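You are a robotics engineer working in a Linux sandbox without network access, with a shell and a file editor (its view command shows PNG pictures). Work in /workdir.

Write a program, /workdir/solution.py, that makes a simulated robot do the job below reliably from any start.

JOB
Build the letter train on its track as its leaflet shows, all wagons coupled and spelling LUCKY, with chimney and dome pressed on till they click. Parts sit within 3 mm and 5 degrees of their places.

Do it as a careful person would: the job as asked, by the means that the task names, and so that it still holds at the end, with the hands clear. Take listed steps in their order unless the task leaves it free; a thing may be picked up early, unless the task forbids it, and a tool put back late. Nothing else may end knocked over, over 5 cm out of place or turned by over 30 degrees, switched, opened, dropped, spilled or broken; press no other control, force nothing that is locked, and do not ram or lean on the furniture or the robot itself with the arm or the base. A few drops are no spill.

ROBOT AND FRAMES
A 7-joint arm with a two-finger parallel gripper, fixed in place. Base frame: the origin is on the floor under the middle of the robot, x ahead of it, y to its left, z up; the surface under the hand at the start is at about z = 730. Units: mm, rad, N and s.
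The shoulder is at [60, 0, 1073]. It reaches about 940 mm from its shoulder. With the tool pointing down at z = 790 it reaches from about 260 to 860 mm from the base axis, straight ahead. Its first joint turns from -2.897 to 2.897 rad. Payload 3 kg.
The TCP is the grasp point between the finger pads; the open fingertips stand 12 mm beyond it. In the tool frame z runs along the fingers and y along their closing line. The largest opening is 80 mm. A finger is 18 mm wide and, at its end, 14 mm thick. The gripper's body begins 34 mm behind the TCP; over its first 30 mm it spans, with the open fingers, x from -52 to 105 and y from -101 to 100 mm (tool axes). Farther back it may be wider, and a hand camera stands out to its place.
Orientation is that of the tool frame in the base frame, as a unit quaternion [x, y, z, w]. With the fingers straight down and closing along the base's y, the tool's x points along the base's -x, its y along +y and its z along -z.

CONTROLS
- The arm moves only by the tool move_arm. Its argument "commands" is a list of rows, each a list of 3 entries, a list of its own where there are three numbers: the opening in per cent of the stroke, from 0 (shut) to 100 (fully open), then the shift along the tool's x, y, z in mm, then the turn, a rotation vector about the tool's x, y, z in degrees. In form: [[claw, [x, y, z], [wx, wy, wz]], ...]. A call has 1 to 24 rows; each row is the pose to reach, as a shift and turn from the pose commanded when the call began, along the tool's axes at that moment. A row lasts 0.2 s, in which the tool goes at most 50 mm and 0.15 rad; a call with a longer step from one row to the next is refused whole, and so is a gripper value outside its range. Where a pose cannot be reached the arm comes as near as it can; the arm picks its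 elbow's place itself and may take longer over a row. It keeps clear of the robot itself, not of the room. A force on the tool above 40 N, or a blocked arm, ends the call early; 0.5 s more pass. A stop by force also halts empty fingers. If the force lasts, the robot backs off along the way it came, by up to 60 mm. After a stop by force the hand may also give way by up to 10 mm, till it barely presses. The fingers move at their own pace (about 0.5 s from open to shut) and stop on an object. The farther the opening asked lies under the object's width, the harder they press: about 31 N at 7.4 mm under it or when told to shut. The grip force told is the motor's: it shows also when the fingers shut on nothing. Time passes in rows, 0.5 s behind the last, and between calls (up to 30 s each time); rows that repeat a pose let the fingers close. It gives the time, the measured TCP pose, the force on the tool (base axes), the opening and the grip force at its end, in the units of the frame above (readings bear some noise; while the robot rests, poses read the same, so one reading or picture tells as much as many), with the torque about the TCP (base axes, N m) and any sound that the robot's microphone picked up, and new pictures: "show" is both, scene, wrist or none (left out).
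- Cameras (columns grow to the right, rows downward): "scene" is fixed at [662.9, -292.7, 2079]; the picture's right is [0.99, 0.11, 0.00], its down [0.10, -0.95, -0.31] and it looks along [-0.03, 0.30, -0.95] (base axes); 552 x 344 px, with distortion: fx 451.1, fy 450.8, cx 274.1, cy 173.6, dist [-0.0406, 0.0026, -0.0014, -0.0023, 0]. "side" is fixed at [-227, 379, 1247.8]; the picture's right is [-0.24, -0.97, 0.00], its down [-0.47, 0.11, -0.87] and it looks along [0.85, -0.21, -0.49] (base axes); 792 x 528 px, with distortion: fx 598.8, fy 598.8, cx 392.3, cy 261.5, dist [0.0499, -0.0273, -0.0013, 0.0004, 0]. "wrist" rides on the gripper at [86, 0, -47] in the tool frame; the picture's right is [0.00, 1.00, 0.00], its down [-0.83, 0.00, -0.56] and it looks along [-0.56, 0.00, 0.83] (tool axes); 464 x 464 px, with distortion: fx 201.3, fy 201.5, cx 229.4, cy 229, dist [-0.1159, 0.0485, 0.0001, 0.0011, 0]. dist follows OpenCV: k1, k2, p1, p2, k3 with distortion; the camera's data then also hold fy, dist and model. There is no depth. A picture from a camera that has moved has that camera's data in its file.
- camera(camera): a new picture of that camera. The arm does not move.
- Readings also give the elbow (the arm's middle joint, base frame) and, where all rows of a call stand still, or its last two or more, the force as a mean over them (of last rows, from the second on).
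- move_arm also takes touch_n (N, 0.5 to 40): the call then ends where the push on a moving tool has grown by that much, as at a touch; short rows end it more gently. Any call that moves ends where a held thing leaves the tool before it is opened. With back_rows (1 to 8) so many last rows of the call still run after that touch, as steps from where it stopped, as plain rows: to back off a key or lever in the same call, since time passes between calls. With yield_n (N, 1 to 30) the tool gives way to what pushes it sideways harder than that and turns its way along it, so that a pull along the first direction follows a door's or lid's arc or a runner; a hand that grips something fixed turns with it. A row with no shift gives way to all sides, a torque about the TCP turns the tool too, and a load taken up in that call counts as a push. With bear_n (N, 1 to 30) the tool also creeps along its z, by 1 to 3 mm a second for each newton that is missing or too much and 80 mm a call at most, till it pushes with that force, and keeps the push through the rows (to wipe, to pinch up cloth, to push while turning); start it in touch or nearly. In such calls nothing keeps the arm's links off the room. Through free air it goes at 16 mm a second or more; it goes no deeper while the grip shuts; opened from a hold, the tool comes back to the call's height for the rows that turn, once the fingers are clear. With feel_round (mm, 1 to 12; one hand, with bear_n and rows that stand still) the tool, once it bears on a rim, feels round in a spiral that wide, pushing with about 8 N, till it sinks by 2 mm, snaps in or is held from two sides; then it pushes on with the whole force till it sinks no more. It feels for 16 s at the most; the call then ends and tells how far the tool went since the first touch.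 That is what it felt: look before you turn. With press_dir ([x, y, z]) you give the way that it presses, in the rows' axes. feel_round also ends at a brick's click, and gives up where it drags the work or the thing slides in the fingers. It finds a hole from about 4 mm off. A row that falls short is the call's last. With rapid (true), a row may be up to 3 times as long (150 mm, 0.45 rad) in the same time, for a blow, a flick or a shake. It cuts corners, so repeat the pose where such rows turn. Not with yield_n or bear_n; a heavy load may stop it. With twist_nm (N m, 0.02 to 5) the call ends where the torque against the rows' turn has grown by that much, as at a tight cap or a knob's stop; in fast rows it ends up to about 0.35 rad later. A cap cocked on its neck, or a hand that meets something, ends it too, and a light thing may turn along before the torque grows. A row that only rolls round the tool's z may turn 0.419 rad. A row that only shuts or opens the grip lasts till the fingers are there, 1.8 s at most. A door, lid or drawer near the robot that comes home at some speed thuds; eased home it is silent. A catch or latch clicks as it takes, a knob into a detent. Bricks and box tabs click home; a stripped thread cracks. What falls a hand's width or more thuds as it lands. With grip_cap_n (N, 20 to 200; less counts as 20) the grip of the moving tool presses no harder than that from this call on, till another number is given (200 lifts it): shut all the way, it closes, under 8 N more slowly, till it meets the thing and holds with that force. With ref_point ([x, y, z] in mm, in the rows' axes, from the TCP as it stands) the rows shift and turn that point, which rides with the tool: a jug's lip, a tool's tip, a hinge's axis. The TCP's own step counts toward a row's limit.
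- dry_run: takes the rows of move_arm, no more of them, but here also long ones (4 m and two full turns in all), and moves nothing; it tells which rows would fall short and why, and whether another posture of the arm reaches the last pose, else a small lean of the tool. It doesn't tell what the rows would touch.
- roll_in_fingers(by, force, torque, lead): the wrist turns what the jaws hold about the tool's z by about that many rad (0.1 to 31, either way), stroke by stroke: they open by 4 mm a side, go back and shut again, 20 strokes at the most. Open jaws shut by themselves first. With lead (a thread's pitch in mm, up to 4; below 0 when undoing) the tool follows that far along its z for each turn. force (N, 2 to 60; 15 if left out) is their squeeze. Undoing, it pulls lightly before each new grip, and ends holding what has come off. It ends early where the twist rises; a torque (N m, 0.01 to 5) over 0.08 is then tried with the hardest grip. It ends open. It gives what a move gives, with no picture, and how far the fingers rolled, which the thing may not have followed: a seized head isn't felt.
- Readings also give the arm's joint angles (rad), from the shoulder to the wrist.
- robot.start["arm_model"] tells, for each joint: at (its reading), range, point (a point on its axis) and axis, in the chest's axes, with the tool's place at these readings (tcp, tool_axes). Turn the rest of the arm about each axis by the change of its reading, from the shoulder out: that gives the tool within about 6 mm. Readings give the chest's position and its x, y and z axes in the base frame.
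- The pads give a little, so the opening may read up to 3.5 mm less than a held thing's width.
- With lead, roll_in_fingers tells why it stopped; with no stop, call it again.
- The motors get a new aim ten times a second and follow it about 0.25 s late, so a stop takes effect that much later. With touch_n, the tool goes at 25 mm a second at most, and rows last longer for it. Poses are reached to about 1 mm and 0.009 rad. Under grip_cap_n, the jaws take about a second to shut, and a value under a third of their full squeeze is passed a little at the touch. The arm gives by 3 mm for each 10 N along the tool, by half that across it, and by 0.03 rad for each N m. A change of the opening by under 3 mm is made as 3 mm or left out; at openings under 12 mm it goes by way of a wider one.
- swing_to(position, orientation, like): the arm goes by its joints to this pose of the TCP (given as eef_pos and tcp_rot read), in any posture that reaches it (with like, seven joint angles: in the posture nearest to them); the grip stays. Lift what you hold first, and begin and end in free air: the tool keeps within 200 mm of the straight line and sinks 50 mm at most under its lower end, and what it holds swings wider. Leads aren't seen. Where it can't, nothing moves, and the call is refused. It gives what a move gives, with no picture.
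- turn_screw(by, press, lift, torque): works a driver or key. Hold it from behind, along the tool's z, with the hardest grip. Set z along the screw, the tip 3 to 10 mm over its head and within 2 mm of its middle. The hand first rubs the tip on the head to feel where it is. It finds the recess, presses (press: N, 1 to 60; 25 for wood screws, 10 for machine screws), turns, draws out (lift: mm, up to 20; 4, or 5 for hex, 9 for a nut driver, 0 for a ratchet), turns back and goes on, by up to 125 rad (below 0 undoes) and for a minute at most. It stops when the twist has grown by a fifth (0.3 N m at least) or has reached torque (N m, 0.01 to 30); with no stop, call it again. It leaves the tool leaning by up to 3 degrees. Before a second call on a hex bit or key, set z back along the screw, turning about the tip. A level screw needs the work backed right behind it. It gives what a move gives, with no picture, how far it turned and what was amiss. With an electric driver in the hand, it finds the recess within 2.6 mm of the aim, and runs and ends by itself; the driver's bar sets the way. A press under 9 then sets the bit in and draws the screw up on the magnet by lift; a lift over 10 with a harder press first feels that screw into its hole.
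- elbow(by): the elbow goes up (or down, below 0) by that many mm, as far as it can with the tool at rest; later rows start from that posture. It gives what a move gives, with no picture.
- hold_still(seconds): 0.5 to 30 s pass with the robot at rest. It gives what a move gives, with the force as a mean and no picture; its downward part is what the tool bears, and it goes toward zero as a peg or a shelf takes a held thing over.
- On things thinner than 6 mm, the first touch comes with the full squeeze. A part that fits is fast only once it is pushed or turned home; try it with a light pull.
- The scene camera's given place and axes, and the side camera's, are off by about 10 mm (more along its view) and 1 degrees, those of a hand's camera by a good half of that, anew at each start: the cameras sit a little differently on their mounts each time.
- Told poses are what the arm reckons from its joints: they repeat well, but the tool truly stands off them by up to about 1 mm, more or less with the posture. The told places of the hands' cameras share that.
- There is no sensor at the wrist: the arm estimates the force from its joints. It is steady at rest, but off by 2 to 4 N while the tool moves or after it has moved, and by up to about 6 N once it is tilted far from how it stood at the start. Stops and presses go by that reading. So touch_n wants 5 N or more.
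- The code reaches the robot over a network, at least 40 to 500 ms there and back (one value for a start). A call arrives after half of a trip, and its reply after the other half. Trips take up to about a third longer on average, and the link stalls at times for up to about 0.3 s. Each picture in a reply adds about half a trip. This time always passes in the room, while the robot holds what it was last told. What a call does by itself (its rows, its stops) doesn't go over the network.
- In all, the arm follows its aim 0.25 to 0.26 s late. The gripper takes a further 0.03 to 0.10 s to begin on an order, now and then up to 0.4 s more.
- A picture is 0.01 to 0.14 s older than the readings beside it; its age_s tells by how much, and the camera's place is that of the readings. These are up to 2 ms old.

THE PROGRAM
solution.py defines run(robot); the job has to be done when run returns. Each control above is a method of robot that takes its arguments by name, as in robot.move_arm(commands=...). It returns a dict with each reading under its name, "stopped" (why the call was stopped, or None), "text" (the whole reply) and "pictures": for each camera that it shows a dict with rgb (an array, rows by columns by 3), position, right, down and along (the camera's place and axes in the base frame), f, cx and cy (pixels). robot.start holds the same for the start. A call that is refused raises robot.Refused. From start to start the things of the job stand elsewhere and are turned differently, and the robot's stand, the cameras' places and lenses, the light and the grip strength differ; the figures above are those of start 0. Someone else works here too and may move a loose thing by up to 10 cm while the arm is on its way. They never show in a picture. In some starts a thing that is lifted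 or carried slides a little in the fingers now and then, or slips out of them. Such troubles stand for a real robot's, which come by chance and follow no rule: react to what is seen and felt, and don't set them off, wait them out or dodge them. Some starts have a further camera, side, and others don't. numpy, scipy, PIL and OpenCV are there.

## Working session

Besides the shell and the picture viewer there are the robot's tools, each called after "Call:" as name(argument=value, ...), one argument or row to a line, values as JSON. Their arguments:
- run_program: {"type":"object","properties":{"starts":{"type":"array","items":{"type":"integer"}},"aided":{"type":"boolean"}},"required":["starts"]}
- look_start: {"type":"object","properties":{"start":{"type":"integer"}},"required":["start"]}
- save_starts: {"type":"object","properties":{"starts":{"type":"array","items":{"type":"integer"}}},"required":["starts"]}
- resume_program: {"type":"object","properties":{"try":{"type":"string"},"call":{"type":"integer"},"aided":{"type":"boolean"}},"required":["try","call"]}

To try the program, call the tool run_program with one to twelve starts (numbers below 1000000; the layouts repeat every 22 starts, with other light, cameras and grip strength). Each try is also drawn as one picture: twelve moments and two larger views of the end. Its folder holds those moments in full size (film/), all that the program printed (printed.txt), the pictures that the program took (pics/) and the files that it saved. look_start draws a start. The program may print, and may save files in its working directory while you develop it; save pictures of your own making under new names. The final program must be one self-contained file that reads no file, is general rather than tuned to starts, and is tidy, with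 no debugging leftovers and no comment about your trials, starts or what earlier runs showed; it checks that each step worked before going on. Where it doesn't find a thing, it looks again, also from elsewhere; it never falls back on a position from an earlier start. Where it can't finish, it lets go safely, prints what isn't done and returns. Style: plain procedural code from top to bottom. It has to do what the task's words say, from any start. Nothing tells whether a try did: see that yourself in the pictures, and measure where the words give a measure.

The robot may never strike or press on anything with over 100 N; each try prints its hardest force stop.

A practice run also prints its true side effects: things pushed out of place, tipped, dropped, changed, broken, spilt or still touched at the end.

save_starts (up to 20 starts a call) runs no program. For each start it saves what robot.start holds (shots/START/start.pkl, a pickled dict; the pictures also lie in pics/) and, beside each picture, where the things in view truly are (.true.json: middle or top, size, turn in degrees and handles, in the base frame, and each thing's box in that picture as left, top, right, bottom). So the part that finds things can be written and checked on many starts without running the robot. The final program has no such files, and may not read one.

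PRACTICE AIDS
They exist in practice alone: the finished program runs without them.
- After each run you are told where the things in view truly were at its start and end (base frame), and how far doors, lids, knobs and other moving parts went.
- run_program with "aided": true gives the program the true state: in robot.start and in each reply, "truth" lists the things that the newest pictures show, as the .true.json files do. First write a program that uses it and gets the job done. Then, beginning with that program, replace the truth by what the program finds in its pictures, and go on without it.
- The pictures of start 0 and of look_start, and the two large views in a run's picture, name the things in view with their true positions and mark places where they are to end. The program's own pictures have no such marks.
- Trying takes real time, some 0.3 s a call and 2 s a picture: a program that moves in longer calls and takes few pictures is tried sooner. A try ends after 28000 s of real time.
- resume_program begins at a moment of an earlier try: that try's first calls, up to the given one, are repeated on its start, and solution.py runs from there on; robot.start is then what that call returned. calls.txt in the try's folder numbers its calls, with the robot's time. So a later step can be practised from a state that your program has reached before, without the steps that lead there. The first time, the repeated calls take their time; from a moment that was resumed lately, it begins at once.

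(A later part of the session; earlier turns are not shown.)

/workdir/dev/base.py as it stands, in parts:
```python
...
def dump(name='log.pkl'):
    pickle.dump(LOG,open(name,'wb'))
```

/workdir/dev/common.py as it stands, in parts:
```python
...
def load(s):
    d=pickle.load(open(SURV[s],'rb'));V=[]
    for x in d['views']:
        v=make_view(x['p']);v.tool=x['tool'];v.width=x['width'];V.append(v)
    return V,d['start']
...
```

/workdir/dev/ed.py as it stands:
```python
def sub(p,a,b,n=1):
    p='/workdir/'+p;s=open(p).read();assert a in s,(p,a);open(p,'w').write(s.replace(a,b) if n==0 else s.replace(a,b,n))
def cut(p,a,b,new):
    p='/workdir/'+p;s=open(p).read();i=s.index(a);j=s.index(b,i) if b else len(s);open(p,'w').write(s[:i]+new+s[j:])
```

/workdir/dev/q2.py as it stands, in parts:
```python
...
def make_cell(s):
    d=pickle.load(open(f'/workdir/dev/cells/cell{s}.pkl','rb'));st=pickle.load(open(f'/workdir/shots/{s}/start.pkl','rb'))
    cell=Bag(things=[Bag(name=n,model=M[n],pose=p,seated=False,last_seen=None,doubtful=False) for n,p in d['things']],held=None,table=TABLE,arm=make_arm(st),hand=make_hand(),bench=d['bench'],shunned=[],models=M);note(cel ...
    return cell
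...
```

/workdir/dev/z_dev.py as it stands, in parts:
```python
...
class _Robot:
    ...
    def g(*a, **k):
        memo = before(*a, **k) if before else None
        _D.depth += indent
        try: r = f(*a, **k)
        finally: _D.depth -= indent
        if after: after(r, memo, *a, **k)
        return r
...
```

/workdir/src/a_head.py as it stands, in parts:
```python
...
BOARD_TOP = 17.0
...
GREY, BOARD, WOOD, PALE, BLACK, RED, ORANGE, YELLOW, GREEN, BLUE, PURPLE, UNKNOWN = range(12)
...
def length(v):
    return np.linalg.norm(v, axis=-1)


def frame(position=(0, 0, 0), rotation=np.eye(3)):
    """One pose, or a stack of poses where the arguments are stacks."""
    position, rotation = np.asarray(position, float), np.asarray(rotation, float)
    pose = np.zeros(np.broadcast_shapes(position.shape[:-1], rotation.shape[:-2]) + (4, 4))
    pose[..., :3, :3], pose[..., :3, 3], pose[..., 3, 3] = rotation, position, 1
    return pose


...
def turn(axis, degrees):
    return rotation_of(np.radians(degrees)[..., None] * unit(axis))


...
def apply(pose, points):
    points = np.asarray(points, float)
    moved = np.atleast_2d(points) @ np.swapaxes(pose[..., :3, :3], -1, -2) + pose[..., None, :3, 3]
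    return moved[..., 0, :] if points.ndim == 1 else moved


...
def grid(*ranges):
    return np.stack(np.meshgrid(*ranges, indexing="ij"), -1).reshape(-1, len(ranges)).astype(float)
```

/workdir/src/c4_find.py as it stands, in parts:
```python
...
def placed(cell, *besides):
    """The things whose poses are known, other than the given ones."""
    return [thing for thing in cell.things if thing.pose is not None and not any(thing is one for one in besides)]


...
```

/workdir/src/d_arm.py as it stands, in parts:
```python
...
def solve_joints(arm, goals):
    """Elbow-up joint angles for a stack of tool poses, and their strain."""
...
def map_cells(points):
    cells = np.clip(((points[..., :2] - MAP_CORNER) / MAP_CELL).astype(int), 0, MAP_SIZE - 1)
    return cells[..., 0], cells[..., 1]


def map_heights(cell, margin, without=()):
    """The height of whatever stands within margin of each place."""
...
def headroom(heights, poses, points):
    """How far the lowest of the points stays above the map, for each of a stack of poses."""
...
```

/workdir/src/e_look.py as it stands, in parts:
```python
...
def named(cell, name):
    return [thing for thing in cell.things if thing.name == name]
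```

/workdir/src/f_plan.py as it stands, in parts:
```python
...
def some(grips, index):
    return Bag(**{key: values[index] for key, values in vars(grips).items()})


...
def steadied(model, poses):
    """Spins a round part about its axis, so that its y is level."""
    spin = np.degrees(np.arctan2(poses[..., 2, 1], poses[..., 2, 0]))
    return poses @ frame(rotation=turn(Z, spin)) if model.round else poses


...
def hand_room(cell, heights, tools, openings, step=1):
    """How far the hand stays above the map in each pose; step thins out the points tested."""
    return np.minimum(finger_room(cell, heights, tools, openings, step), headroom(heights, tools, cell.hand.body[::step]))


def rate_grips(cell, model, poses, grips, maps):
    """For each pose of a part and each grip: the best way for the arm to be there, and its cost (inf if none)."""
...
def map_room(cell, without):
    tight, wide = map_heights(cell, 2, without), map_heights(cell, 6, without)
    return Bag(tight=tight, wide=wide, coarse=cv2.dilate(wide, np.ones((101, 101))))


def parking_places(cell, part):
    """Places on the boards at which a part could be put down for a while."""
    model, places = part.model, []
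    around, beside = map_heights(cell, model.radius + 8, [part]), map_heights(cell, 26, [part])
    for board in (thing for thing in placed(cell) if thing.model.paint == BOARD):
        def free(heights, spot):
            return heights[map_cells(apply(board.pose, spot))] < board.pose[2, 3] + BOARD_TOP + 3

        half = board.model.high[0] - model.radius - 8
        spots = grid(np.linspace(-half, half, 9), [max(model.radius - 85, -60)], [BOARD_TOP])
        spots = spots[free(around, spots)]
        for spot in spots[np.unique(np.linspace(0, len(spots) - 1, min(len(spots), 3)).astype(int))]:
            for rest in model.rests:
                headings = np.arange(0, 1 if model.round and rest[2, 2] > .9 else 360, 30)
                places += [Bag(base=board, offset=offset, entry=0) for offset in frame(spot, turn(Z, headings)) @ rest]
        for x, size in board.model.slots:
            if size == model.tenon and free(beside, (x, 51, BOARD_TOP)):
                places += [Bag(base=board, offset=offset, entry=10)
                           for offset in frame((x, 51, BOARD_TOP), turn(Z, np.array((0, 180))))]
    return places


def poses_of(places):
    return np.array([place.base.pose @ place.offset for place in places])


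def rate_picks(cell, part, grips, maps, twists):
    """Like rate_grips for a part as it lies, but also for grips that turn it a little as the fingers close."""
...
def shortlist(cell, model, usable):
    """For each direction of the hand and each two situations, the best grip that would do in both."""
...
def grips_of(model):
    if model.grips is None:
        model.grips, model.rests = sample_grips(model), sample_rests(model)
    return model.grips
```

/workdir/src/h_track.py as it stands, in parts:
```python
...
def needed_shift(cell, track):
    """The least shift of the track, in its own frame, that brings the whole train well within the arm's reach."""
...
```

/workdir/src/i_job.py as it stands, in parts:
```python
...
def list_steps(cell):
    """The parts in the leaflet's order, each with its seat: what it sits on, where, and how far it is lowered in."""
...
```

View /tmp/v.png

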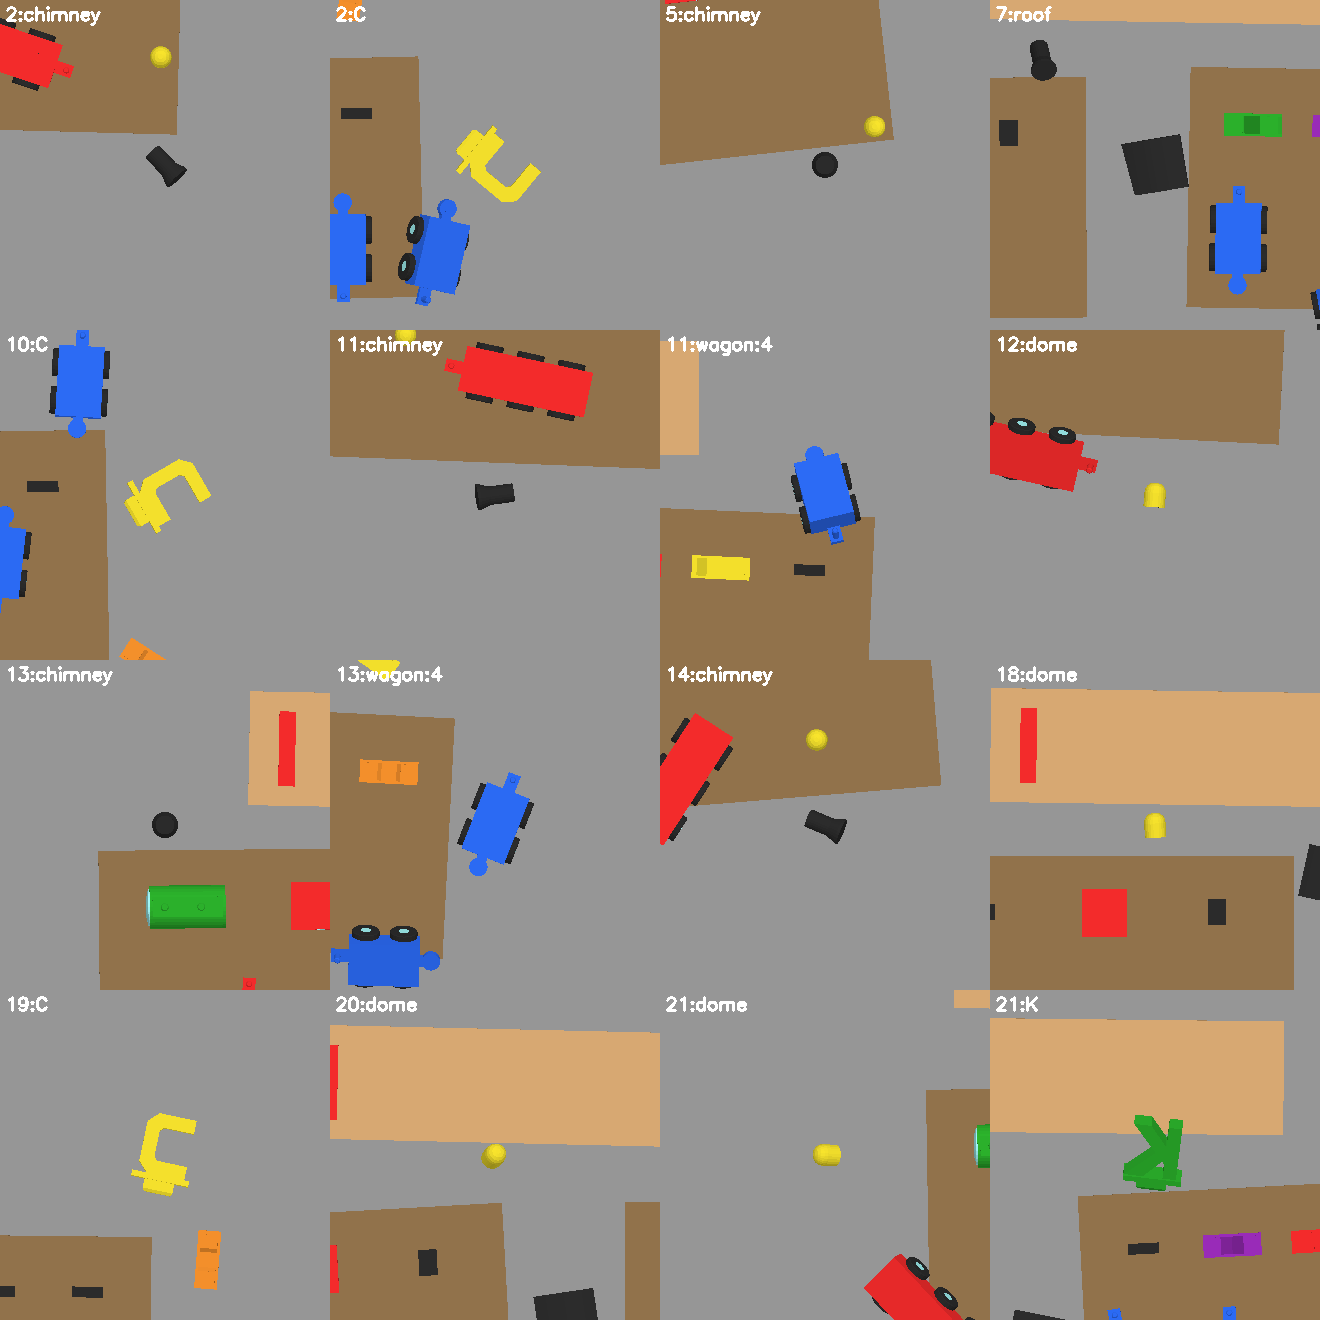

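```bash
cd /workdir/dev; cat > q3.py <<'EOF'
from q2 import *
def dbg(cell,part,pose,label):
    model=part.model;g=grips_of(model);maps=map_room(cell,[part]);pose=steadied(model,pose)
    print(label,pose[:3,3].round(),'up',pose[2,:3].round(2),'r',round(length(pose[:2,3]-(60,0))),'rests',model.rests[:,2,:3].round(1).tolist())
    for k in np.unique(g.kinds):
        gg=some(g,g.kinds==k);tools=((pose@model.twins)[:,None]@gg.poses).reshape(-1,4,4);n=len(model.twins)
        w,o=np.tile(gg.widths,n),np.tile(gg.openings,n)
        ln=np.degrees(np.arccos(np.clip(-tools[:,2,2],-1,1)));ok=(ln<77)&(np.abs(tools[:,2,1])<.75)
        if not ok.any(): continue
        tools,w,o=tools[ok],w[ok],o[ok]
        body=headroom(maps.tight,tools,cell.hand.body);r=np.minimum(hand_room(cell,maps.tight,tools,w),hand_room(cell,maps.tight,tools,o))
        ik=np.isfinite(solve_joints(cell.arm,tools)[1])
        y,z=gg.poses[0,:3,1],gg.poses[0,:3,2]
        if (r.max()>-4 and (ik.any() or '-i' not in sys.argv)) or '-a' in sys.argv: print(f"  y{y.round().astype(int)} z{z.round(2)} lean {ln[ok].min():.0f} n{len(tools)} c{gg.costs.min():.1f} body {body.max():.1f} all {r.max():.1f} ik {ik.sum()} both {(ik&(r>1.2)).sum()}")
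for a in sys.argv[1:]:
  if ':' not in a: continue
  s,n,*k=a.split(':');cell=make_cell(int(s));want=named(cell,n)[int(k[0]) if k else 0];track=cell.things[0];track.pose=track.pose@frame(needed_shift(cell,track))
  for part,seat in list_steps(cell):
    goal=seat.base.pose@seat.offset
    if part is want:
        dbg(cell,part,part.pose,a+' pick')
        if '-p' not in sys.argv: dbg(cell,part,goal,'place')
        break
    part.pose=goal
EOF
python q3.py 2:C 10:C 19:C 11:wagon:4 13:wagon:4 -p -i
```

```text
2:C pick [841. -70. 738.] up [ 0.01  1.   -0.04] r 785 rests [[0.1, 1.0, -0.1], [0.1, -1.0, -0.1], [-1.0, 0.0, 0.0], [1.0, 0.0, -0.1]]
  y[1 0 0] z[ 0.   -0.97  0.26] lean 13 n52 c1.9 body 11.7 all 4.5 ik 52 both 8
  y[1 0 0] z[ 0. -1.  0.] lean 2 n58 c1.9 body 32.5 all 6.3 ik 58 both 15
  y[1 0 0] z[ 0.   -0.97 -0.26] lean 17 n55 c1.9 body 33.4 all 4.6 ik 3 both 2
  y[-1  0  0] z[ 0.   -0.97 -0.26] lean 17 n55 c1.9 body 19.6 all 4.6 ik 2 both 1
  y[-1  0  0] z[ 0. -1. -0.] lean 2 n58 c1.9 body 32.5 all 6.3 ik 58 both 15
  y[-1  0  0] z[ 0.   -0.97  0.26] lean 13 n52 c1.9 body 27.9 all 4.5 ik 52 both 8
  y[-1  0  0] z[ 0.   -0.87  0.5 ] lean 28 n59 c2.0 body 14.8 all 5.0 ik 59 both 8
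  y[-1  0  0] z[ 0.   -0.71  0.71] lean 43 n50 c2.0 body 2.2 all -2.3 ik 50 both 0
  y[0 0 1] z[-0. -1.  0.] lean 2 n48 c2.4 body 35.9 all 4.5 ik 41 both 10
  y[0 0 1] z[ 0.26 -0.97  0.  ] lean 16 n43 c2.0 body 29.2 all 2.1 ik 43 both 2
  y[ 0  0 -1] z[ 0.26 -0.97  0.  ] lean 16 n43 c2.0 body 5.0 all 2.1 ik 43 both 2
  y[ 0  0 -1] z[ 0. -1.  0.] lean 2 n48 c2.4 body 35.2 all 4.5 ik 41 both 10
10:C pick [834. -88. 738.] up [ 0.   -1.   -0.03] r 779 rests [[0.1, 1.0, -0.1], [0.1, -1.0, -0.1], [-1.0, 0.0, 0.0], [1.0, 0.0, -0.1]]
  y[1 0 0] z[ 0.  1. -0.] lean 2 n58 c1.9 body 42.1 all 6.6 ik 41 both 4
  y[1 0 0] z[0.   0.97 0.26] lean 13 n52 c1.9 body 37.4 all 3.6 ik 52 both 3
  y[1 0 0] z[0.   0.87 0.5 ] lean 28 n59 c2.0 body 14.7 all 3.3 ik 59 both 3
  y[1 0 0] z[0.   0.71 0.71] lean 43 n50 c2.0 body -3.7 all -3.7 ik 50 both 0
  y[-1  0  0] z[0.   0.97 0.26] lean 13 n52 c1.9 body 11.5 all 3.6 ik 52 both 3
  y[-1  0  0] z[0. 1. 0.] lean 2 n58 c1.9 body 34.1 all 6.6 ik 41 both 4
19:C pick [798.  39. 738.] up [-0.   -1.   -0.04] r 739 rests [[0.1, 1.0, -0.1], [0.1, -1.0, -0.1], [-1.0, 0.0, 0.0], [1.0, 0.0, -0.1]]
  y[1 0 0] z[0.   0.87 0.5 ] lean 28 n59 c2.0 body 23.6 all 5.8 ik 47 both 9
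  y[1 0 0] z[0.   0.71 0.71] lean 43 n50 c2.0 body 5.6 all -1.6 ik 50 both 0
  y[-1  0  0] z[0.   0.97 0.26] lean 13 n52 c1.9 body 12.2 all 5.2 ik 52 both 11
  y[-1  0  0] z[0. 1. 0.] lean 2 n58 c1.9 body 40.2 all 7.1 ik 58 both 16
  y[-1  0  0] z[ 0.    0.97 -0.26] lean 17 n55 c1.9 body 42.3 all 5.3 ik 16 both 4
  y[0 0 1] z[0. 1. 0.] lean 2 n48 c2.4 body 36.3 all 4.9 ik 48 both 10
  y[0 0 1] z[-0.26  0.97  0.  ] lean 15 n43 c2.0 body 36.1 all 2.6 ik 34 both 3
  y[0 0 1] z[0.26 0.97 0.  ] lean 15 n43 c2.0 body 22.7 all 2.6 ik 43 both 3
  y[ 0  0 -1] z[0. 1. 0.] lean 2 n48 c2.4 body 36.3 all 4.9 ik 48 both 10
  y[ 0  0 -1] z[0.26 0.97 0.  ] lean 15 n43 c2.0 body 30.5 all 2.6 ik 43 both 3
  y[ 0  0 -1] z[0.5  0.87 0.  ] lean 30 n39 c1.9 body 21.7 all 0.3 ik 39 both 0
  y[ 0  0 -1] z[0.71 0.71 0.  ] lean 45 n33 c1.9 body 5.6 all -0.5 ik 33 both 0
  y[ 0  0 -1] z[-0.26  0.97  0.  ] lean 15 n43 c2.0 body 22.2 all 2.6 ik 34 both 3
11:wagon:4 pick [944. 114. 740.] up [ 0.51 -0.05  0.86] r 891 rests [[0.0, -1.0, -0.0], [0.0, 1.0, -0.0], [0.0, 0.0, 1.0]]
13:wagon:4 pick [933. -72. 730.] up [-0.   -0.01  1.  ] r 876 rests [[0.0, -1.0, -0.0], [0.0, 1.0, -0.0], [0.0, 0.0, 1.0]]
  y[ 0 -1  0] z[ 0.71  0.   -0.71] lean 45 n55 c1.5 body 6.3 all 1.1 ik 45 both 0
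```

```bash
cd /workdir/dev; python q3.py 19:C -a | awk '/place/{p=1} p' | head -70
```

```text
place [574. 317. 775.] up [-0.  0.  1.] r 604 rests [[0.1, 1.0, -0.1], [0.1, -1.0, -0.1], [-1.0, 0.0, 0.0], [1.0, 0.0, -0.1]]
  y[0 1 0] z[ 0.  0. -1.] lean 0 n49 c2.1 body 37.7 all 37.7 ik 49 both 49
  y[0 1 0] z[-0.26  0.   -0.97] lean 15 n64 c2.2 body 59.0 all 46.2 ik 64 both 64
  y[0 1 0] z[-0.5   0.   -0.87] lean 30 n54 c2.2 body 67.0 all 44.2 ik 54 both 54
  y[0 1 0] z[-0.71  0.   -0.71] lean 45 n56 c2.0 body 46.4 all 41.8 ik 56 both 47
  y[0 1 0] z[-0.87  0.   -0.5 ] lean 60 n66 c1.8 body 28.4 all 28.4 ik 66 both 45
  y[0 1 0] z[-0.97  0.   -0.26] lean 75 n55 c1.8 body 12.7 all 12.7 ik 55 both 14
  y[0 1 0] z[ 0.97  0.   -0.26] lean 75 n61 c1.8 body -92.6 all -92.6 ik 0 both 0
  y[0 1 0] z[ 0.87  0.   -0.5 ] lean 60 n54 c1.8 body -72.8 all -72.8 ik 0 both 0
  y[0 1 0] z[ 0.71  0.   -0.71] lean 45 n51 c2.0 body -31.2 all -31.2 ik 0 both 0
  y[0 1 0] z[ 0.5   0.   -0.87] lean 30 n50 c2.2 body 1.3 all 1.3 ik 0 both 0
  y[0 1 0] z[ 0.26  0.   -0.97] lean 15 n52 c2.3 body 17.6 all 17.6 ik 52 both 25
  y[ 0 -1  0] z[ 0.  0. -1.] lean 0 n49 c2.1 body 85.3 all 44.3 ik 49 both 49
  y[ 0 -1  0] z[ 0.26  0.   -0.97] lean 15 n52 c2.3 body 32.0 all 32.0 ik 52 both 42
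  y[ 0 -1  0] z[ 0.5   0.   -0.87] lean 30 n50 c2.2 body 18.3 all 18.3 ik 50 both 27
  y[ 0 -1  0] z[ 0.71  0.   -0.71] lean 45 n50 c2.0 body 0.8 all 0.8 ik 50 both 0
  y[ 0 -1  0] z[ 0.87  0.   -0.5 ] lean 60 n53 c1.8 body -22.9 all -22.9 ik 53 both 0
  y[ 0 -1  0] z[ 0.97  0.   -0.26] lean 75 n60 c1.8 body -40.4 all -40.4 ik 60 both 0
  y[ 0 -1  0] z[-0.97  0.   -0.26] lean 75 n54 c1.8 body -41.3 all -41.3 ik 54 both 0
  y[ 0 -1  0] z[-0.87  0.   -0.5 ] lean 60 n60 c1.8 body -20.3 all -20.3 ik 60 both 0
  y[ 0 -1  0] z[-0.71  0.   -0.71] lean 45 n54 c2.0 body 6.2 all 6.2 ik 54 both 7
  y[ 0 -1  0] z[-0.5   0.   -0.87] lean 30 n54 c2.2 body 38.3 all 38.3 ik 54 both 54
  y[ 0 -1  0] z[-0.26  0.   -0.97] lean 15 n64 c2.2 body 65.3 all 44.3 ik 64 both 64
  y[1 0 0] z[ 0.  0. -1.] lean 0 n40 c3.3 body 32.7 all 32.7 ik 40 both 35
  y[1 0 0] z[ 0.    0.26 -0.97] lean 15 n41 c3.0 body 33.6 all 33.6 ik 1 both 1
  y[1 0 0] z[ 0.    0.5  -0.87] lean 30 n44 c3.1 body 35.0 all 35.0 ik 44 both 39
  y[1 0 0] z[ 0.    0.71 -0.71] lean 45 n40 c2.0 body 68.1 all 35.4 ik 40 both 16
  y[1 0 0] z[ 0.    0.87 -0.5 ] lean 60 n60 c2.0 body 37.0 all 35.8 ik 0 both 0
  y[1 0 0] z[ 0.    0.97 -0.26] lean 75 n55 c1.9 body 3.6 all 3.6 ik 0 both 0
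  y[1 0 0] z[ 0.   -0.97 -0.26] lean 75 n55 c1.9 body -162.7 all -162.7 ik 0 both 0
  y[1 0 0] z[ 0.   -0.87 -0.5 ] lean 60 n60 c2.0 body -86.5 all -86.5 ik 0 both 0
  y[1 0 0] z[ 0.   -0.71 -0.71] lean 45 n40 c2.1 body -8.6 all -8.6 ik 40 both 0
  y[1 0 0] z[ 0.   -0.5  -0.87] lean 30 n43 c3.1 body 30.3 all 30.3 ik 43 both 36
  y[1 0 0] z[ 0.   -0.26 -0.97] lean 15 n41 c3.0 body 33.9 all 33.9 ik 41 both 41
  y[-1  0  0] z[ 0.  0. -1.] lean 0 n40 c3.3 body 32.7 all 32.7 ik 40 both 35
  y[-1  0  0] z[ 0.   -0.26 -0.97] lean 15 n41 c3.0 body 33.6 all 33.6 ik 41 both 41
  y[-1  0  0] z[ 0.   -0.5  -0.87] lean 30 n44 c3.1 body 37.9 all 35.0 ik 44 both 40
  y[-1  0  0] z[ 0.   -0.71 -0.71] lean 45 n40 c2.0 body -8.7 all -8.7 ik 40 both 0
  y[-1  0  0] z[ 0.   -0.87 -0.5 ] lean 60 n60 c2.0 body -86.5 all -86.5 ik 0 both 0
  y[-1  0  0] z[ 0.   -0.97 -0.26] lean 75 n55 c1.9 body -162.7 all -162.7 ik 0 both 0
  y[-1  0  0] z[ 0.    0.97 -0.26] lean 75 n55 c1.9 body -51.9 all -51.9 ik 0 both 0
  y[-1  0  0] z[ 0.    0.87 -0.5 ] lean 60 n60 c2.0 body -32.9 all -32.9 ik 0 both 0
  y[-1  0  0] z[ 0.    0.71 -0.71] lean 45 n40 c2.1 body -18.2 all -18.2 ik 40 both 0
  y[-1  0  0] z[ 0.    0.5  -0.87] lean 30 n43 c3.1 body 7.8 all 7.8 ik 43 both 11
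  y[-1  0  0] z[ 0.    0.26 -0.97] lean 15 n41 c3.0 body 33.0 all 33.0 ik 41 both 41
```

```bash
cd /workdir/dev; cat p5.py; grep -n -i -E "^== |roof" /tmp/tr.txt | head -60
```

```text
from p3 import *
import io,contextlib
ORDER=['chassis','cab','L','boiler','K']+['wagon']*5+['Y','C','dome','U','roof','chimney']
DOME={5:(174.6,467.4,757),21:(223.6,630.5,738),20:(508.8,377.9,744.6)}
def compare(t,st):
    c=apply(t.pose,t.model.middle)
    tr=[q for q in st['truth'] if NAMES[q['name']]==t.name]
    if not tr: return '   -'
    q=min(tr,key=lambda q:length(np.array(q['centre'])-c))
    tilt=np.degrees(np.arccos(t.pose[2,2]));yaw=np.degrees(np.arctan2(t.pose[1,0],t.pose[0,0]))
    per=360/len(t.model.twins);dy=(yaw-q['yaw']+per/2)%per-per/2
    d=c-q['centre']
    bad=length(d)>2.5 or abs(tilt-q['tilt'])>4 or (abs(dy)>4 and q['tilt']<45 and not t.model.round)
    return f"d{d.round(1)} tilt {tilt:.0f}/{q['tilt']} dyaw {dy:.1f}"+(' <<<<<<' if bad else '')
def parts(s,verbose=True):
    with contextlib.redirect_stdout(io.StringIO()): cell,V,st=flats(s)
    t00=time.time();res=[]
    for name in ORDER:
        t0=time.time()
        t=Bag(name=name,model=M[name],pose=None);cell.things.append(t)
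        f=search(cell,t,V)
        if f is None: print(s,name,'NONE');continue
        t.pose=f.pose;res.append((t,f,time.time()-t0))
    refine_mount(cell,V,(3,3,2,2))
    for t,f,dt in res:
        c=compare(t,st)
        if verbose or '<<' in c or t.name in('dome',): print(s,t.name,f'm {f.merit:.0f} p {f.paint:.2f} s {f.shown:.2f} e {f.edges:.2f}',c,f'{dt:.1f}s',apply(t.pose,t.model.middle).round() if t.name=='dome' else '',np.round(t.pose[2,2],2) if t.name=='dome' else '')
    print(s,'time',round(time.time()-t00),'min p,e',min(round(f.paint,2) for t,f,_ in res),min(round(f.edges,2) for t,f,_ in res))
    pickle.dump(dict(things=[(t.name,t.pose) for t in cell.things],mount=cell.mount,white=cell.white,bench=cell.bench),open(f'/tmp/cell{s}.pkl','wb'))
    return cell,V,st
if __name__=='__main__':
    for s in map(int,sys.argv[2:]): parts(s,sys.argv[1]=='v')
2:   cab roof [492.0, 286.0, 749.0] [42.0, 48.0, 21.0] -45.0 0 [739.0, 760.0] 
19:   cab roof [530.0, 349.0, 744.0] [42.0, 48.0, 21.0] -16.0 23 [723.0, 765.0] 
36:   cab roof [509.0, 331.0, 740.0] [42.0, 48.0, 21.0] -46.0 0 [730.0, 751.0] 
53:   cab roof [152.0, 546.0, 749.0] [42.0, 48.0, 21.0] 4.0 0 [739.0, 760.0] 
70:   cab roof [160.0, 585.0, 749.0] [42.0, 48.0, 21.0] -4.0 0 [739.0, 760.0] 
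87:   cab roof [114.0, 595.0, 749.0] [42.0, 48.0, 21.0] 6.0 0 [739.0, 760.0] 
104:   cab roof [497.0, 375.0, 742.0] [42.0, 48.0, 21.0] 165.0 27 [723.0, 761.0] 
121:   cab roof [208.0, 561.0, 740.0] [42.0, 48.0, 21.0] -89.0 0 [730.0, 751.0] 
138:   cab roof [120.0, 574.0, 749.0] [42.0, 48.0, 21.0] -4.0 0 [739.0, 760.0] 
155:   cab roof [603.0, 195.0, 742.0] [42.0, 48.0, 21.0] -68.0 27 [723.0, 761.0] 
172:   cab roof [436.0, 321.0, 749.0] [42.0, 48.0, 21.0] -44.0 0 [739.0, 760.0] 
189:   cab roof [579.0, 318.0, 742.0] [42.0, 48.0, 21.0] 78.0 27 [723.0, 761.0] 
206:   cab roof [509.0, 306.0, 740.0] [42.0, 48.0, 21.0] 155.0 0 [730.0, 751.0] 
223:   cab roof [568.0, 358.0, 749.0] [42.0, 48.0, 21.0] -42.0 0 [739.0, 760.0] 
240:   cab roof [468.0, 386.0, 749.0] [42.0, 48.0, 21.0] -39.0 0 [739.0, 760.0] 
257:   cab roof [384.0, 344.0, 749.0] [42.0, 48.0, 21.0] -45.0 0 [739.0, 760.0] 
274:   cab roof [540.0, 430.0, 744.0] [42.0, 48.0, 21.0] 148.0 27 [723.0, 764.0] 
291:   cab roof [98.0, 603.0, 749.0] [42.0, 48.0, 21.0] 0.0 0 [739.0, 760.0] 
308:   cab roof [580.0, 373.0, 740.0] [42.0, 48.0, 21.0] 32.0 0 [730.0, 751.0] 
325:   cab roof [410.0, 288.0, 743.0] [42.0, 48.0, 21.0] -116.0 19 [723.0, 763.0] 
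342:   cab roof [457.0, 247.0, 740.0] [42.0, 48.0, 21.0] 54.0 0 [730.0, 751.0] 
359:   cab roof [481.0, 262.0, 740.0] [42.0, 48.0, 21.0] 121.0 0 [730.0, 751.0] 
```

```bash
cd /workdir/dev; python q3.py 12:dome 18:dome 21:dome 5:chimney -p | cut -c1-150; python q3.py 12:dome | awk '/place/{p=1} p'; python q3.py 5:chimney | awk '/place/{p=1} p'
```

```text
12:dome pick [258. 232. 738.] up [ 1. -0. -0.] r 305 rests [[0.0, -0.0, 1.0], [1.0, -0.0, 0.0]]
  y[0 1 0] z[-0.97  0.   -0.26] lean 15 n322 c2.2 body 10.2 all 7.4 ik 230 both 13
  y[0 1 0] z[-1.  0. -0.] lean 0 n280 c2.4 body 37.1 all 7.0 ik 280 both 15
  y[0 1 0] z[-0.97  0.    0.26] lean 15 n322 c2.2 body 45.7 all 6.6 ik 276 both 0
  y[0 1 0] z[0.97 0.   0.26] lean 15 n322 c2.2 body 25.6 all 6.6 ik 230 both 0
  y[0 1 0] z[1. 0. 0.] lean 0 n280 c2.4 body 43.3 all 7.0 ik 280 both 15
  y[0 1 0] z[ 0.97  0.   -0.26] lean 15 n322 c2.2 body 30.6 all 7.4 ik 322 both 13
  y[0 1 0] z[ 0.87  0.   -0.5 ] lean 30 n280 c2.1 body 10.9 all 3.9 ik 280 both 5
18:dome pick [502. 495. 738.] up [1.   0.   0.07] r 664 rests [[0.0, -0.0, 1.0], [1.0, -0.0, 0.0]]
  y[0 1 0] z[0.97 0.   0.26] lean 19 n322 c2.2 body 0.7 all 0.7 ik 322 both 0
21:dome pick [227. 626. 733.] up [ 0.89 -0.    0.46] r 648 rests [[0.0, -0.0, 1.0], [1.0, -0.0, 0.0]]
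  y[0 1 0] z[-0.71  0.   -0.71] lean 17 n294 c2.2 body 17.2 all 2.9 ik 168 both 0
  y[0 1 0] z[-0.87  0.   -0.5 ] lean 2 n280 c2.1 body 46.4 all 4.4 ik 187 both 0
  y[0 1 0] z[-0.97  0.   -0.26] lean 13 n322 c2.2 body 46.5 all 6.5 ik 276 both 10
  y[0 1 0] z[-1.  0. -0.] lean 28 n280 c2.4 body 26.9 all 3.9 ik 240 both 3
  y[0 1 0] z[-0.97  0.    0.26] lean 43 n322 c2.2 body 0.4 all -1.7 ik 276 both 0
  y[0 1 0] z[ 0.97  0.   -0.26] lean 13 n322 c2.2 body 14.0 all 6.5 ik 322 both 10
  y[0 1 0] z[ 0.87  0.   -0.5 ] lean 2 n280 c2.1 body 38.2 all 4.4 ik 266 both 9
  y[0 1 0] z[ 0.71  0.   -0.71] lean 17 n294 c2.2 body 39.6 all 2.9 ik 252 both 3
  y[0 1 0] z[ 0.5   0.   -0.87] lean 32 n308 c2.3 body 21.8 all 1.7 ik 264 both 2
  y[0 1 0] z[ 0.26  0.   -0.97] lean 47 n624 c2.3 body 4.5 all 2.8 ik 240 both 3
5:chimney pick [136. 437. 758.] up [ 0. -0. -1.] r 443 rests [[0.0, 0.0, 1.0], [1.0, -0.0, 0.1]]
  y[0 1 0] z[-0.5   0.    0.87] lean 30 n672 c1.9 body 7.8 all 7.3 ik 471 both 38
  y[0 1 0] z[-0.26  0.    0.97] lean 15 n792 c2.0 body 36.4 all 17.7 ik 540 both 127
  y[0 1 0] z[-0.  0.  1.] lean 0 n768 c2.4 body 46.0 all 18.6 ik 672 both 142
  y[0 1 0] z[0.26 0.   0.97] lean 15 n792 c2.0 body 54.9 all 17.7 ik 792 both 143
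  y[0 1 0] z[0.5  0.   0.87] lean 30 n672 c1.9 body 40.6 all 14.9 ik 639 both 115
  y[0 1 0] z[0.71 0.   0.71] lean 45 n648 c2.2 body 22.5 all 17.2 ik 594 both 106
  y[0 1 0] z[0.87 0.   0.5 ] lean 60 n672 c2.0 body 3.8 all 3.5 ik 616 both 11
place [442. 516. 813.] up [ 0. -0.  1.] r 642 rests [[0.0, -0.0, 1.0], [1.0, -0.0, 0.0]]
  y[0 1 0] z[ 0.  0. -1.] lean 0 n1104 c2.7 body 20.9 all 4.6 ik 966 both 28
  y[0 1 0] z[-0.26  0.   -0.97] lean 15 n1152 c2.3 body 18.3 all 3.2 ik 1056 both 12
  y[0 1 0] z[-0.5   0.   -0.87] lean 30 n1056 c2.3 body 17.8 all 2.3 ik 1056 both 1
  y[0 1 0] z[-0.71  0.   -0.71] lean 45 n1008 c2.2 body 21.4 all -3.1 ik 842 both 0
  y[0 1 0] z[ 0.71  0.   -0.71] lean 45 n1008 c2.2 body 21.6 all -2.1 ik 464 both 0
  y[0 1 0] z[ 0.5   0.   -0.87] lean 30 n1056 c2.3 body 18.3 all 3.8 ik 836 both 2
  y[0 1 0] z[ 0.26  0.   -0.97] lean 15 n1152 c2.3 body 20.7 all 3.2 ik 1008 both 10
place [-57. 738. 813.] up [0. 0. 1.] r 747 rests [[0.0, 0.0, 1.0], [1.0, -0.0, 0.1]]
  y[0 1 0] z[ 0.  0. -1.] lean 0 n576 c2.4 body 36.0 all 1.5 ik 504 both 49
  y[0 1 0] z[-0.26  0.   -0.97] lean 15 n792 c2.0 body 37.5 all 1.2 ik 658 both 0
  y[0 1 0] z[-0.5   0.   -0.87] lean 30 n672 c1.9 body 47.7 all -0.1 ik 417 both 0
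  y[0 1 0] z[-0.71  0.   -0.71] lean 45 n648 c2.2 body 73.8 all -1.8 ik 378 both 0
  y[0 1 0] z[-0.87  0.   -0.5 ] lean 60 n672 c2.0 body 67.7 all -1.0 ik 336 both 0
  y[0 1 0] z[-0.97  0.   -0.26] lean 75 n696 c1.9 body 50.3 all -0.8 ik 290 both 0
  y[0 1 0] z[ 0.97  0.   -0.26] lean 75 n696 c1.9 body -3.7 all -3.7 ik 174 both 0
  y[0 1 0] z[ 0.87  0.   -0.5 ] lean 60 n672 c2.0 body 17.4 all -1.0 ik 196 both 0
  y[0 1 0] z[ 0.71  0.   -0.71] lean 45 n648 c2.2 body 40.9 all -1.8 ik 234 both 0
  y[0 1 0] z[ 0.5   0.   -0.87] lean 30 n672 c1.9 body 48.4 all -0.1 ik 392 both 0
  y[0 1 0] z[ 0.26  0.   -0.97] lean 15 n792 c2.0 body 37.6 all 1.2 ik 659 both 0
```

```bash
cd /workdir; cp -r src /tmp/src_bak1; python - <<'EOF'
import sys;sys.path.insert(0,'dev')
from ed import *
cut('src/f_plan.py','def parking_places','def poses_of','''def parking_places(cell, part):
    """Places at which a part could be put down for a while: the boards' free slots, and their near edges.

    At an edge the hand can lean low, because it hangs out over the table.
    """
    model, places, heights = part.model, [], map_heights(cell, 26, [part])
    tight = map_heights(cell, 8, [part])
    for board in (thing for thing in placed(cell) if thing.model.paint == BOARD):
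        top, half = board.pose[2, 3] + BOARD_TOP, board.model.high[0] - model.radius - 8
        for rest in model.rests:
            for pose in frame(rotation=turn(Z, np.arange(0, 1 if model.round and rest[2, 2] > .9 else 360, 30))) @ rest:
                corners = apply(pose, model.corners)
                y = board.model.low[1] + 7 - corners[corners[:, 2] < 1, 1].min()
                offsets = frame(grid(np.linspace(-half, half, 9), [y], [BOARD_TOP])) @ pose
                offsets = offsets[tight[map_cells(apply(board.pose @ offsets, model.probes.points))].max(1) < top + 3]
                spread = np.unique(np.linspace(0, len(offsets) - 1, min(len(offsets), 3)).astype(int))
                places += [Bag(base=board, offset=offset, entry=0) for offset in offsets[spread]]
        for x, size in board.model.slots:
            if size == model.tenon and heights[map_cells(apply(board.pose, (x, 51, 0)))] < top + 3:
                places += [Bag(base=board, offset=offset, entry=10)
                           for offset in frame((x, 51, BOARD_TOP), turn(Z, np.array((0, 180))))]
    return places


''')
EOF
cd dev; python - <<'EOF'
from common import *
d=pickle.load(open('cells/cell7.pkl','rb'))
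d['things']=[(n,frame((208,561,738),turn(Z,-89)) if n=='roof' else p) for n,p in d['things']]
pickle.dump(d,open('cells/cell7.pkl','wb'))
EOF
export OMP_NUM_THREADS=1 OPENBLAS_NUM_THREADS=1; (python q2.py 2 5 7 10 11 12 chimney dome C roof > /tmp/qa.txt 2>&1 &) ; timeout 560 python q2.py 13 14 18 19 20 21 chimney dome C K > /tmp/qb.txt 2>&1; sleep 10; cat /tmp/qa.txt /tmp/qb.txt
```

```text
2 7 s chimney:FAIL dome:y2/0(4) C:FAIL
5 3 s shift[-100.    0.] chimney:FAIL dome:y0/0(4)
7 2 s chimney:y14/30(6) dome:y1/0(4)
10 4 s chimney:y22/59(7) dome:y15/14(4) C:FAIL
11 10 s shift[-180.    0.] roof:y3t30/29(10) chimney:FAIL dome:y0/0(4)
12 3 s chimney:y7/75(8) dome:FAIL
13 12 s shift[-140.    0.] aside Y:x1/30(6) aside chimney:FAIL chimney:FAIL dome:y0/0(4)
14 3 s chimney:FAIL dome:y1/0(4)
18 3 s chimney:y21/60(7) dome:FAIL
19 6 s chimney:y22/59(7) dome:y14/15(14)>[1.0]y0/0(4) C:FAIL
20 2 s chimney:y21/60(8) dome:FAIL
21 5 s chimney:y22/60(7) dome:FAIL K:FAIL
```

```bash
cd /workdir/dev; cat > q7.py <<'EOF'
from q2 import *
import collections
for a in sys.argv[1:]:
  s,n,*k=a.split(':');cell=make_cell(int(s));want=named(cell,n)[int(k[0]) if k else 0];track=cell.things[0];track.pose=track.pose@frame(needed_shift(cell,track))
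  for part,seat in list_steps(cell):
    if part is want: break
    part.pose=seat.base.pose@seat.offset
  seat.offset=seat.offset@frame(Z*3.5*part.model.round)
  model=part.model;grips=grips_of(model);maps=map_room(cell,[part])
  pick=rate_picks(cell,part,grips,maps,(0,));onward=rate_grips(cell,model,poses_of([seat]),grips,maps).costs[0]
  def kinds(ok,G=grips): return dict(collections.Counter(f"{'xyz'[np.abs(p[:3,1]).argmax()]}{int(round(np.degrees(np.arccos(np.clip(-p[2,2],-1,1)))))}" for p in G.poses[ok]))
  print(a,'pick',kinds(np.isfinite(pick.costs)));print('  seat',kinds(np.isfinite(onward)))
  P=parking_places(cell,part);index=shortlist(cell,model,[np.isfinite(pick.costs),np.isfinite(onward)]);G=some(grips,index)
  there=rate_grips(cell,model,poses_of(P),G,maps).costs;ups=np.array([p.offset[2,:3].round(1)+0 for p in P])
  for u in np.unique(ups,axis=0):
    m=(ups==u).all(1);ok=np.isfinite(there[m]).any(0);print('  rest',u,m.sum(),kinds(ok,G),'\n      &pick',kinds(ok&np.isfinite(pick.costs[index]),G),'&seat',kinds(ok&np.isfinite(onward[index]),G))
EOF
python q7.py 12:dome 2:chimney 5:chimney 19:C
```

```text
12:dome pick {'y75': 26, 'y60': 5}
  seat {'y0': 16, 'y15': 26, 'y30': 14}
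  rest [0. 0. 1.] 6 {'y0': 3, 'y15': 2, 'y30': 2, 'y45': 1, 'y60': 1} 
      &pick {} &seat {'y0': 3, 'y15': 2, 'y30': 2}
  rest [1. 0. 0.] 72 {'y75': 4, 'y90': 2, 'y60': 1} 
      &pick {'y75': 4, 'y60': 1} &seat {}
2:chimney pick {}
  seat {'y0': 8, 'y15': 16, 'y30': 4, 'y45': 1, 'y60': 2, 'y75': 3}
  rest [0. 0. 1.] 6 {} 
      &pick {} &seat {}
  rest [1.  0.  0.1] 72 {'y60': 1, 'y75': 1, 'y30': 1} 
      &pick {} &seat {'y60': 1, 'y75': 1, 'y30': 1}
5:chimney pick {'y150': 40, 'y165': 66, 'y180': 32, 'y135': 23, 'y120': 3}
  seat {'y0': 8, 'y15': 16, 'y30': 4, 'y45': 1, 'y60': 2, 'y75': 3}
  rest [0. 0. 1.] 6 {} 
      &pick {} &seat {}
  rest [1.  0.  0.1] 72 {'y60': 1, 'y75': 1, 'y30': 1} 
      &pick {} &seat {'y60': 1, 'y75': 1, 'y30': 1}
19:C pick {'x120': 9, 'x105': 11, 'x90': 16, 'x75': 4, 'z90': 32}
  seat {'y0': 98, 'y15': 195, 'y30': 135, 'y45': 54, 'y60': 45, 'y75': 14, 'x0': 70, 'x15': 124, 'x30': 126, 'x45': 16}
  rest [-1.  0.  0.] 72 {'y135': 2, 'y120': 2, 'y105': 2, 'y90': 2, 'y75': 2, 'y60': 2, 'y45': 1, 'y30': 1, 'y150': 1, 'z90': 8} 
      &pick {} &seat {}
  rest [0. 0. 1.] 6 {'y0': 2, 'y15': 6, 'y30': 6, 'y45': 7, 'y60': 2, 'y75': 2, 'x0': 2, 'x15': 8, 'x30': 6, 'x45': 1} 
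      &pick {} &seat {'y0': 2, 'y15': 6, 'y30': 5, 'y45': 3, 'y60': 1, 'y75': 1, 'x0': 2, 'x15': 7, 'x30': 6, 'x45': 1}
  rest [ 0.1 -1.  -0.1] 72 {'x120': 1, 'x105': 1, 'x90': 2, 'x75': 1, 'x30': 1, 'z90': 8} 
      &pick {'x120': 1, 'x105': 1, 'x90': 2, 'x75': 1, 'z90': 8} &seat {}
  rest [ 0.1  1.  -0.1] 72 {'x90': 2, 'x30': 1, 'z90': 6} 
      &pick {} &seat {}
  rest [ 1.   0.  -0.1] 72 {'y75': 2, 'y90': 2, 'y105': 2, 'y120': 2, 'y135': 2, 'y150': 1, 'y165': 1, 'y60': 1, 'y45': 2, 'y30': 1, 'z90': 6} 
      &pick {} &seat {'y75': 1, 'y45': 1, 'y30': 1}
```

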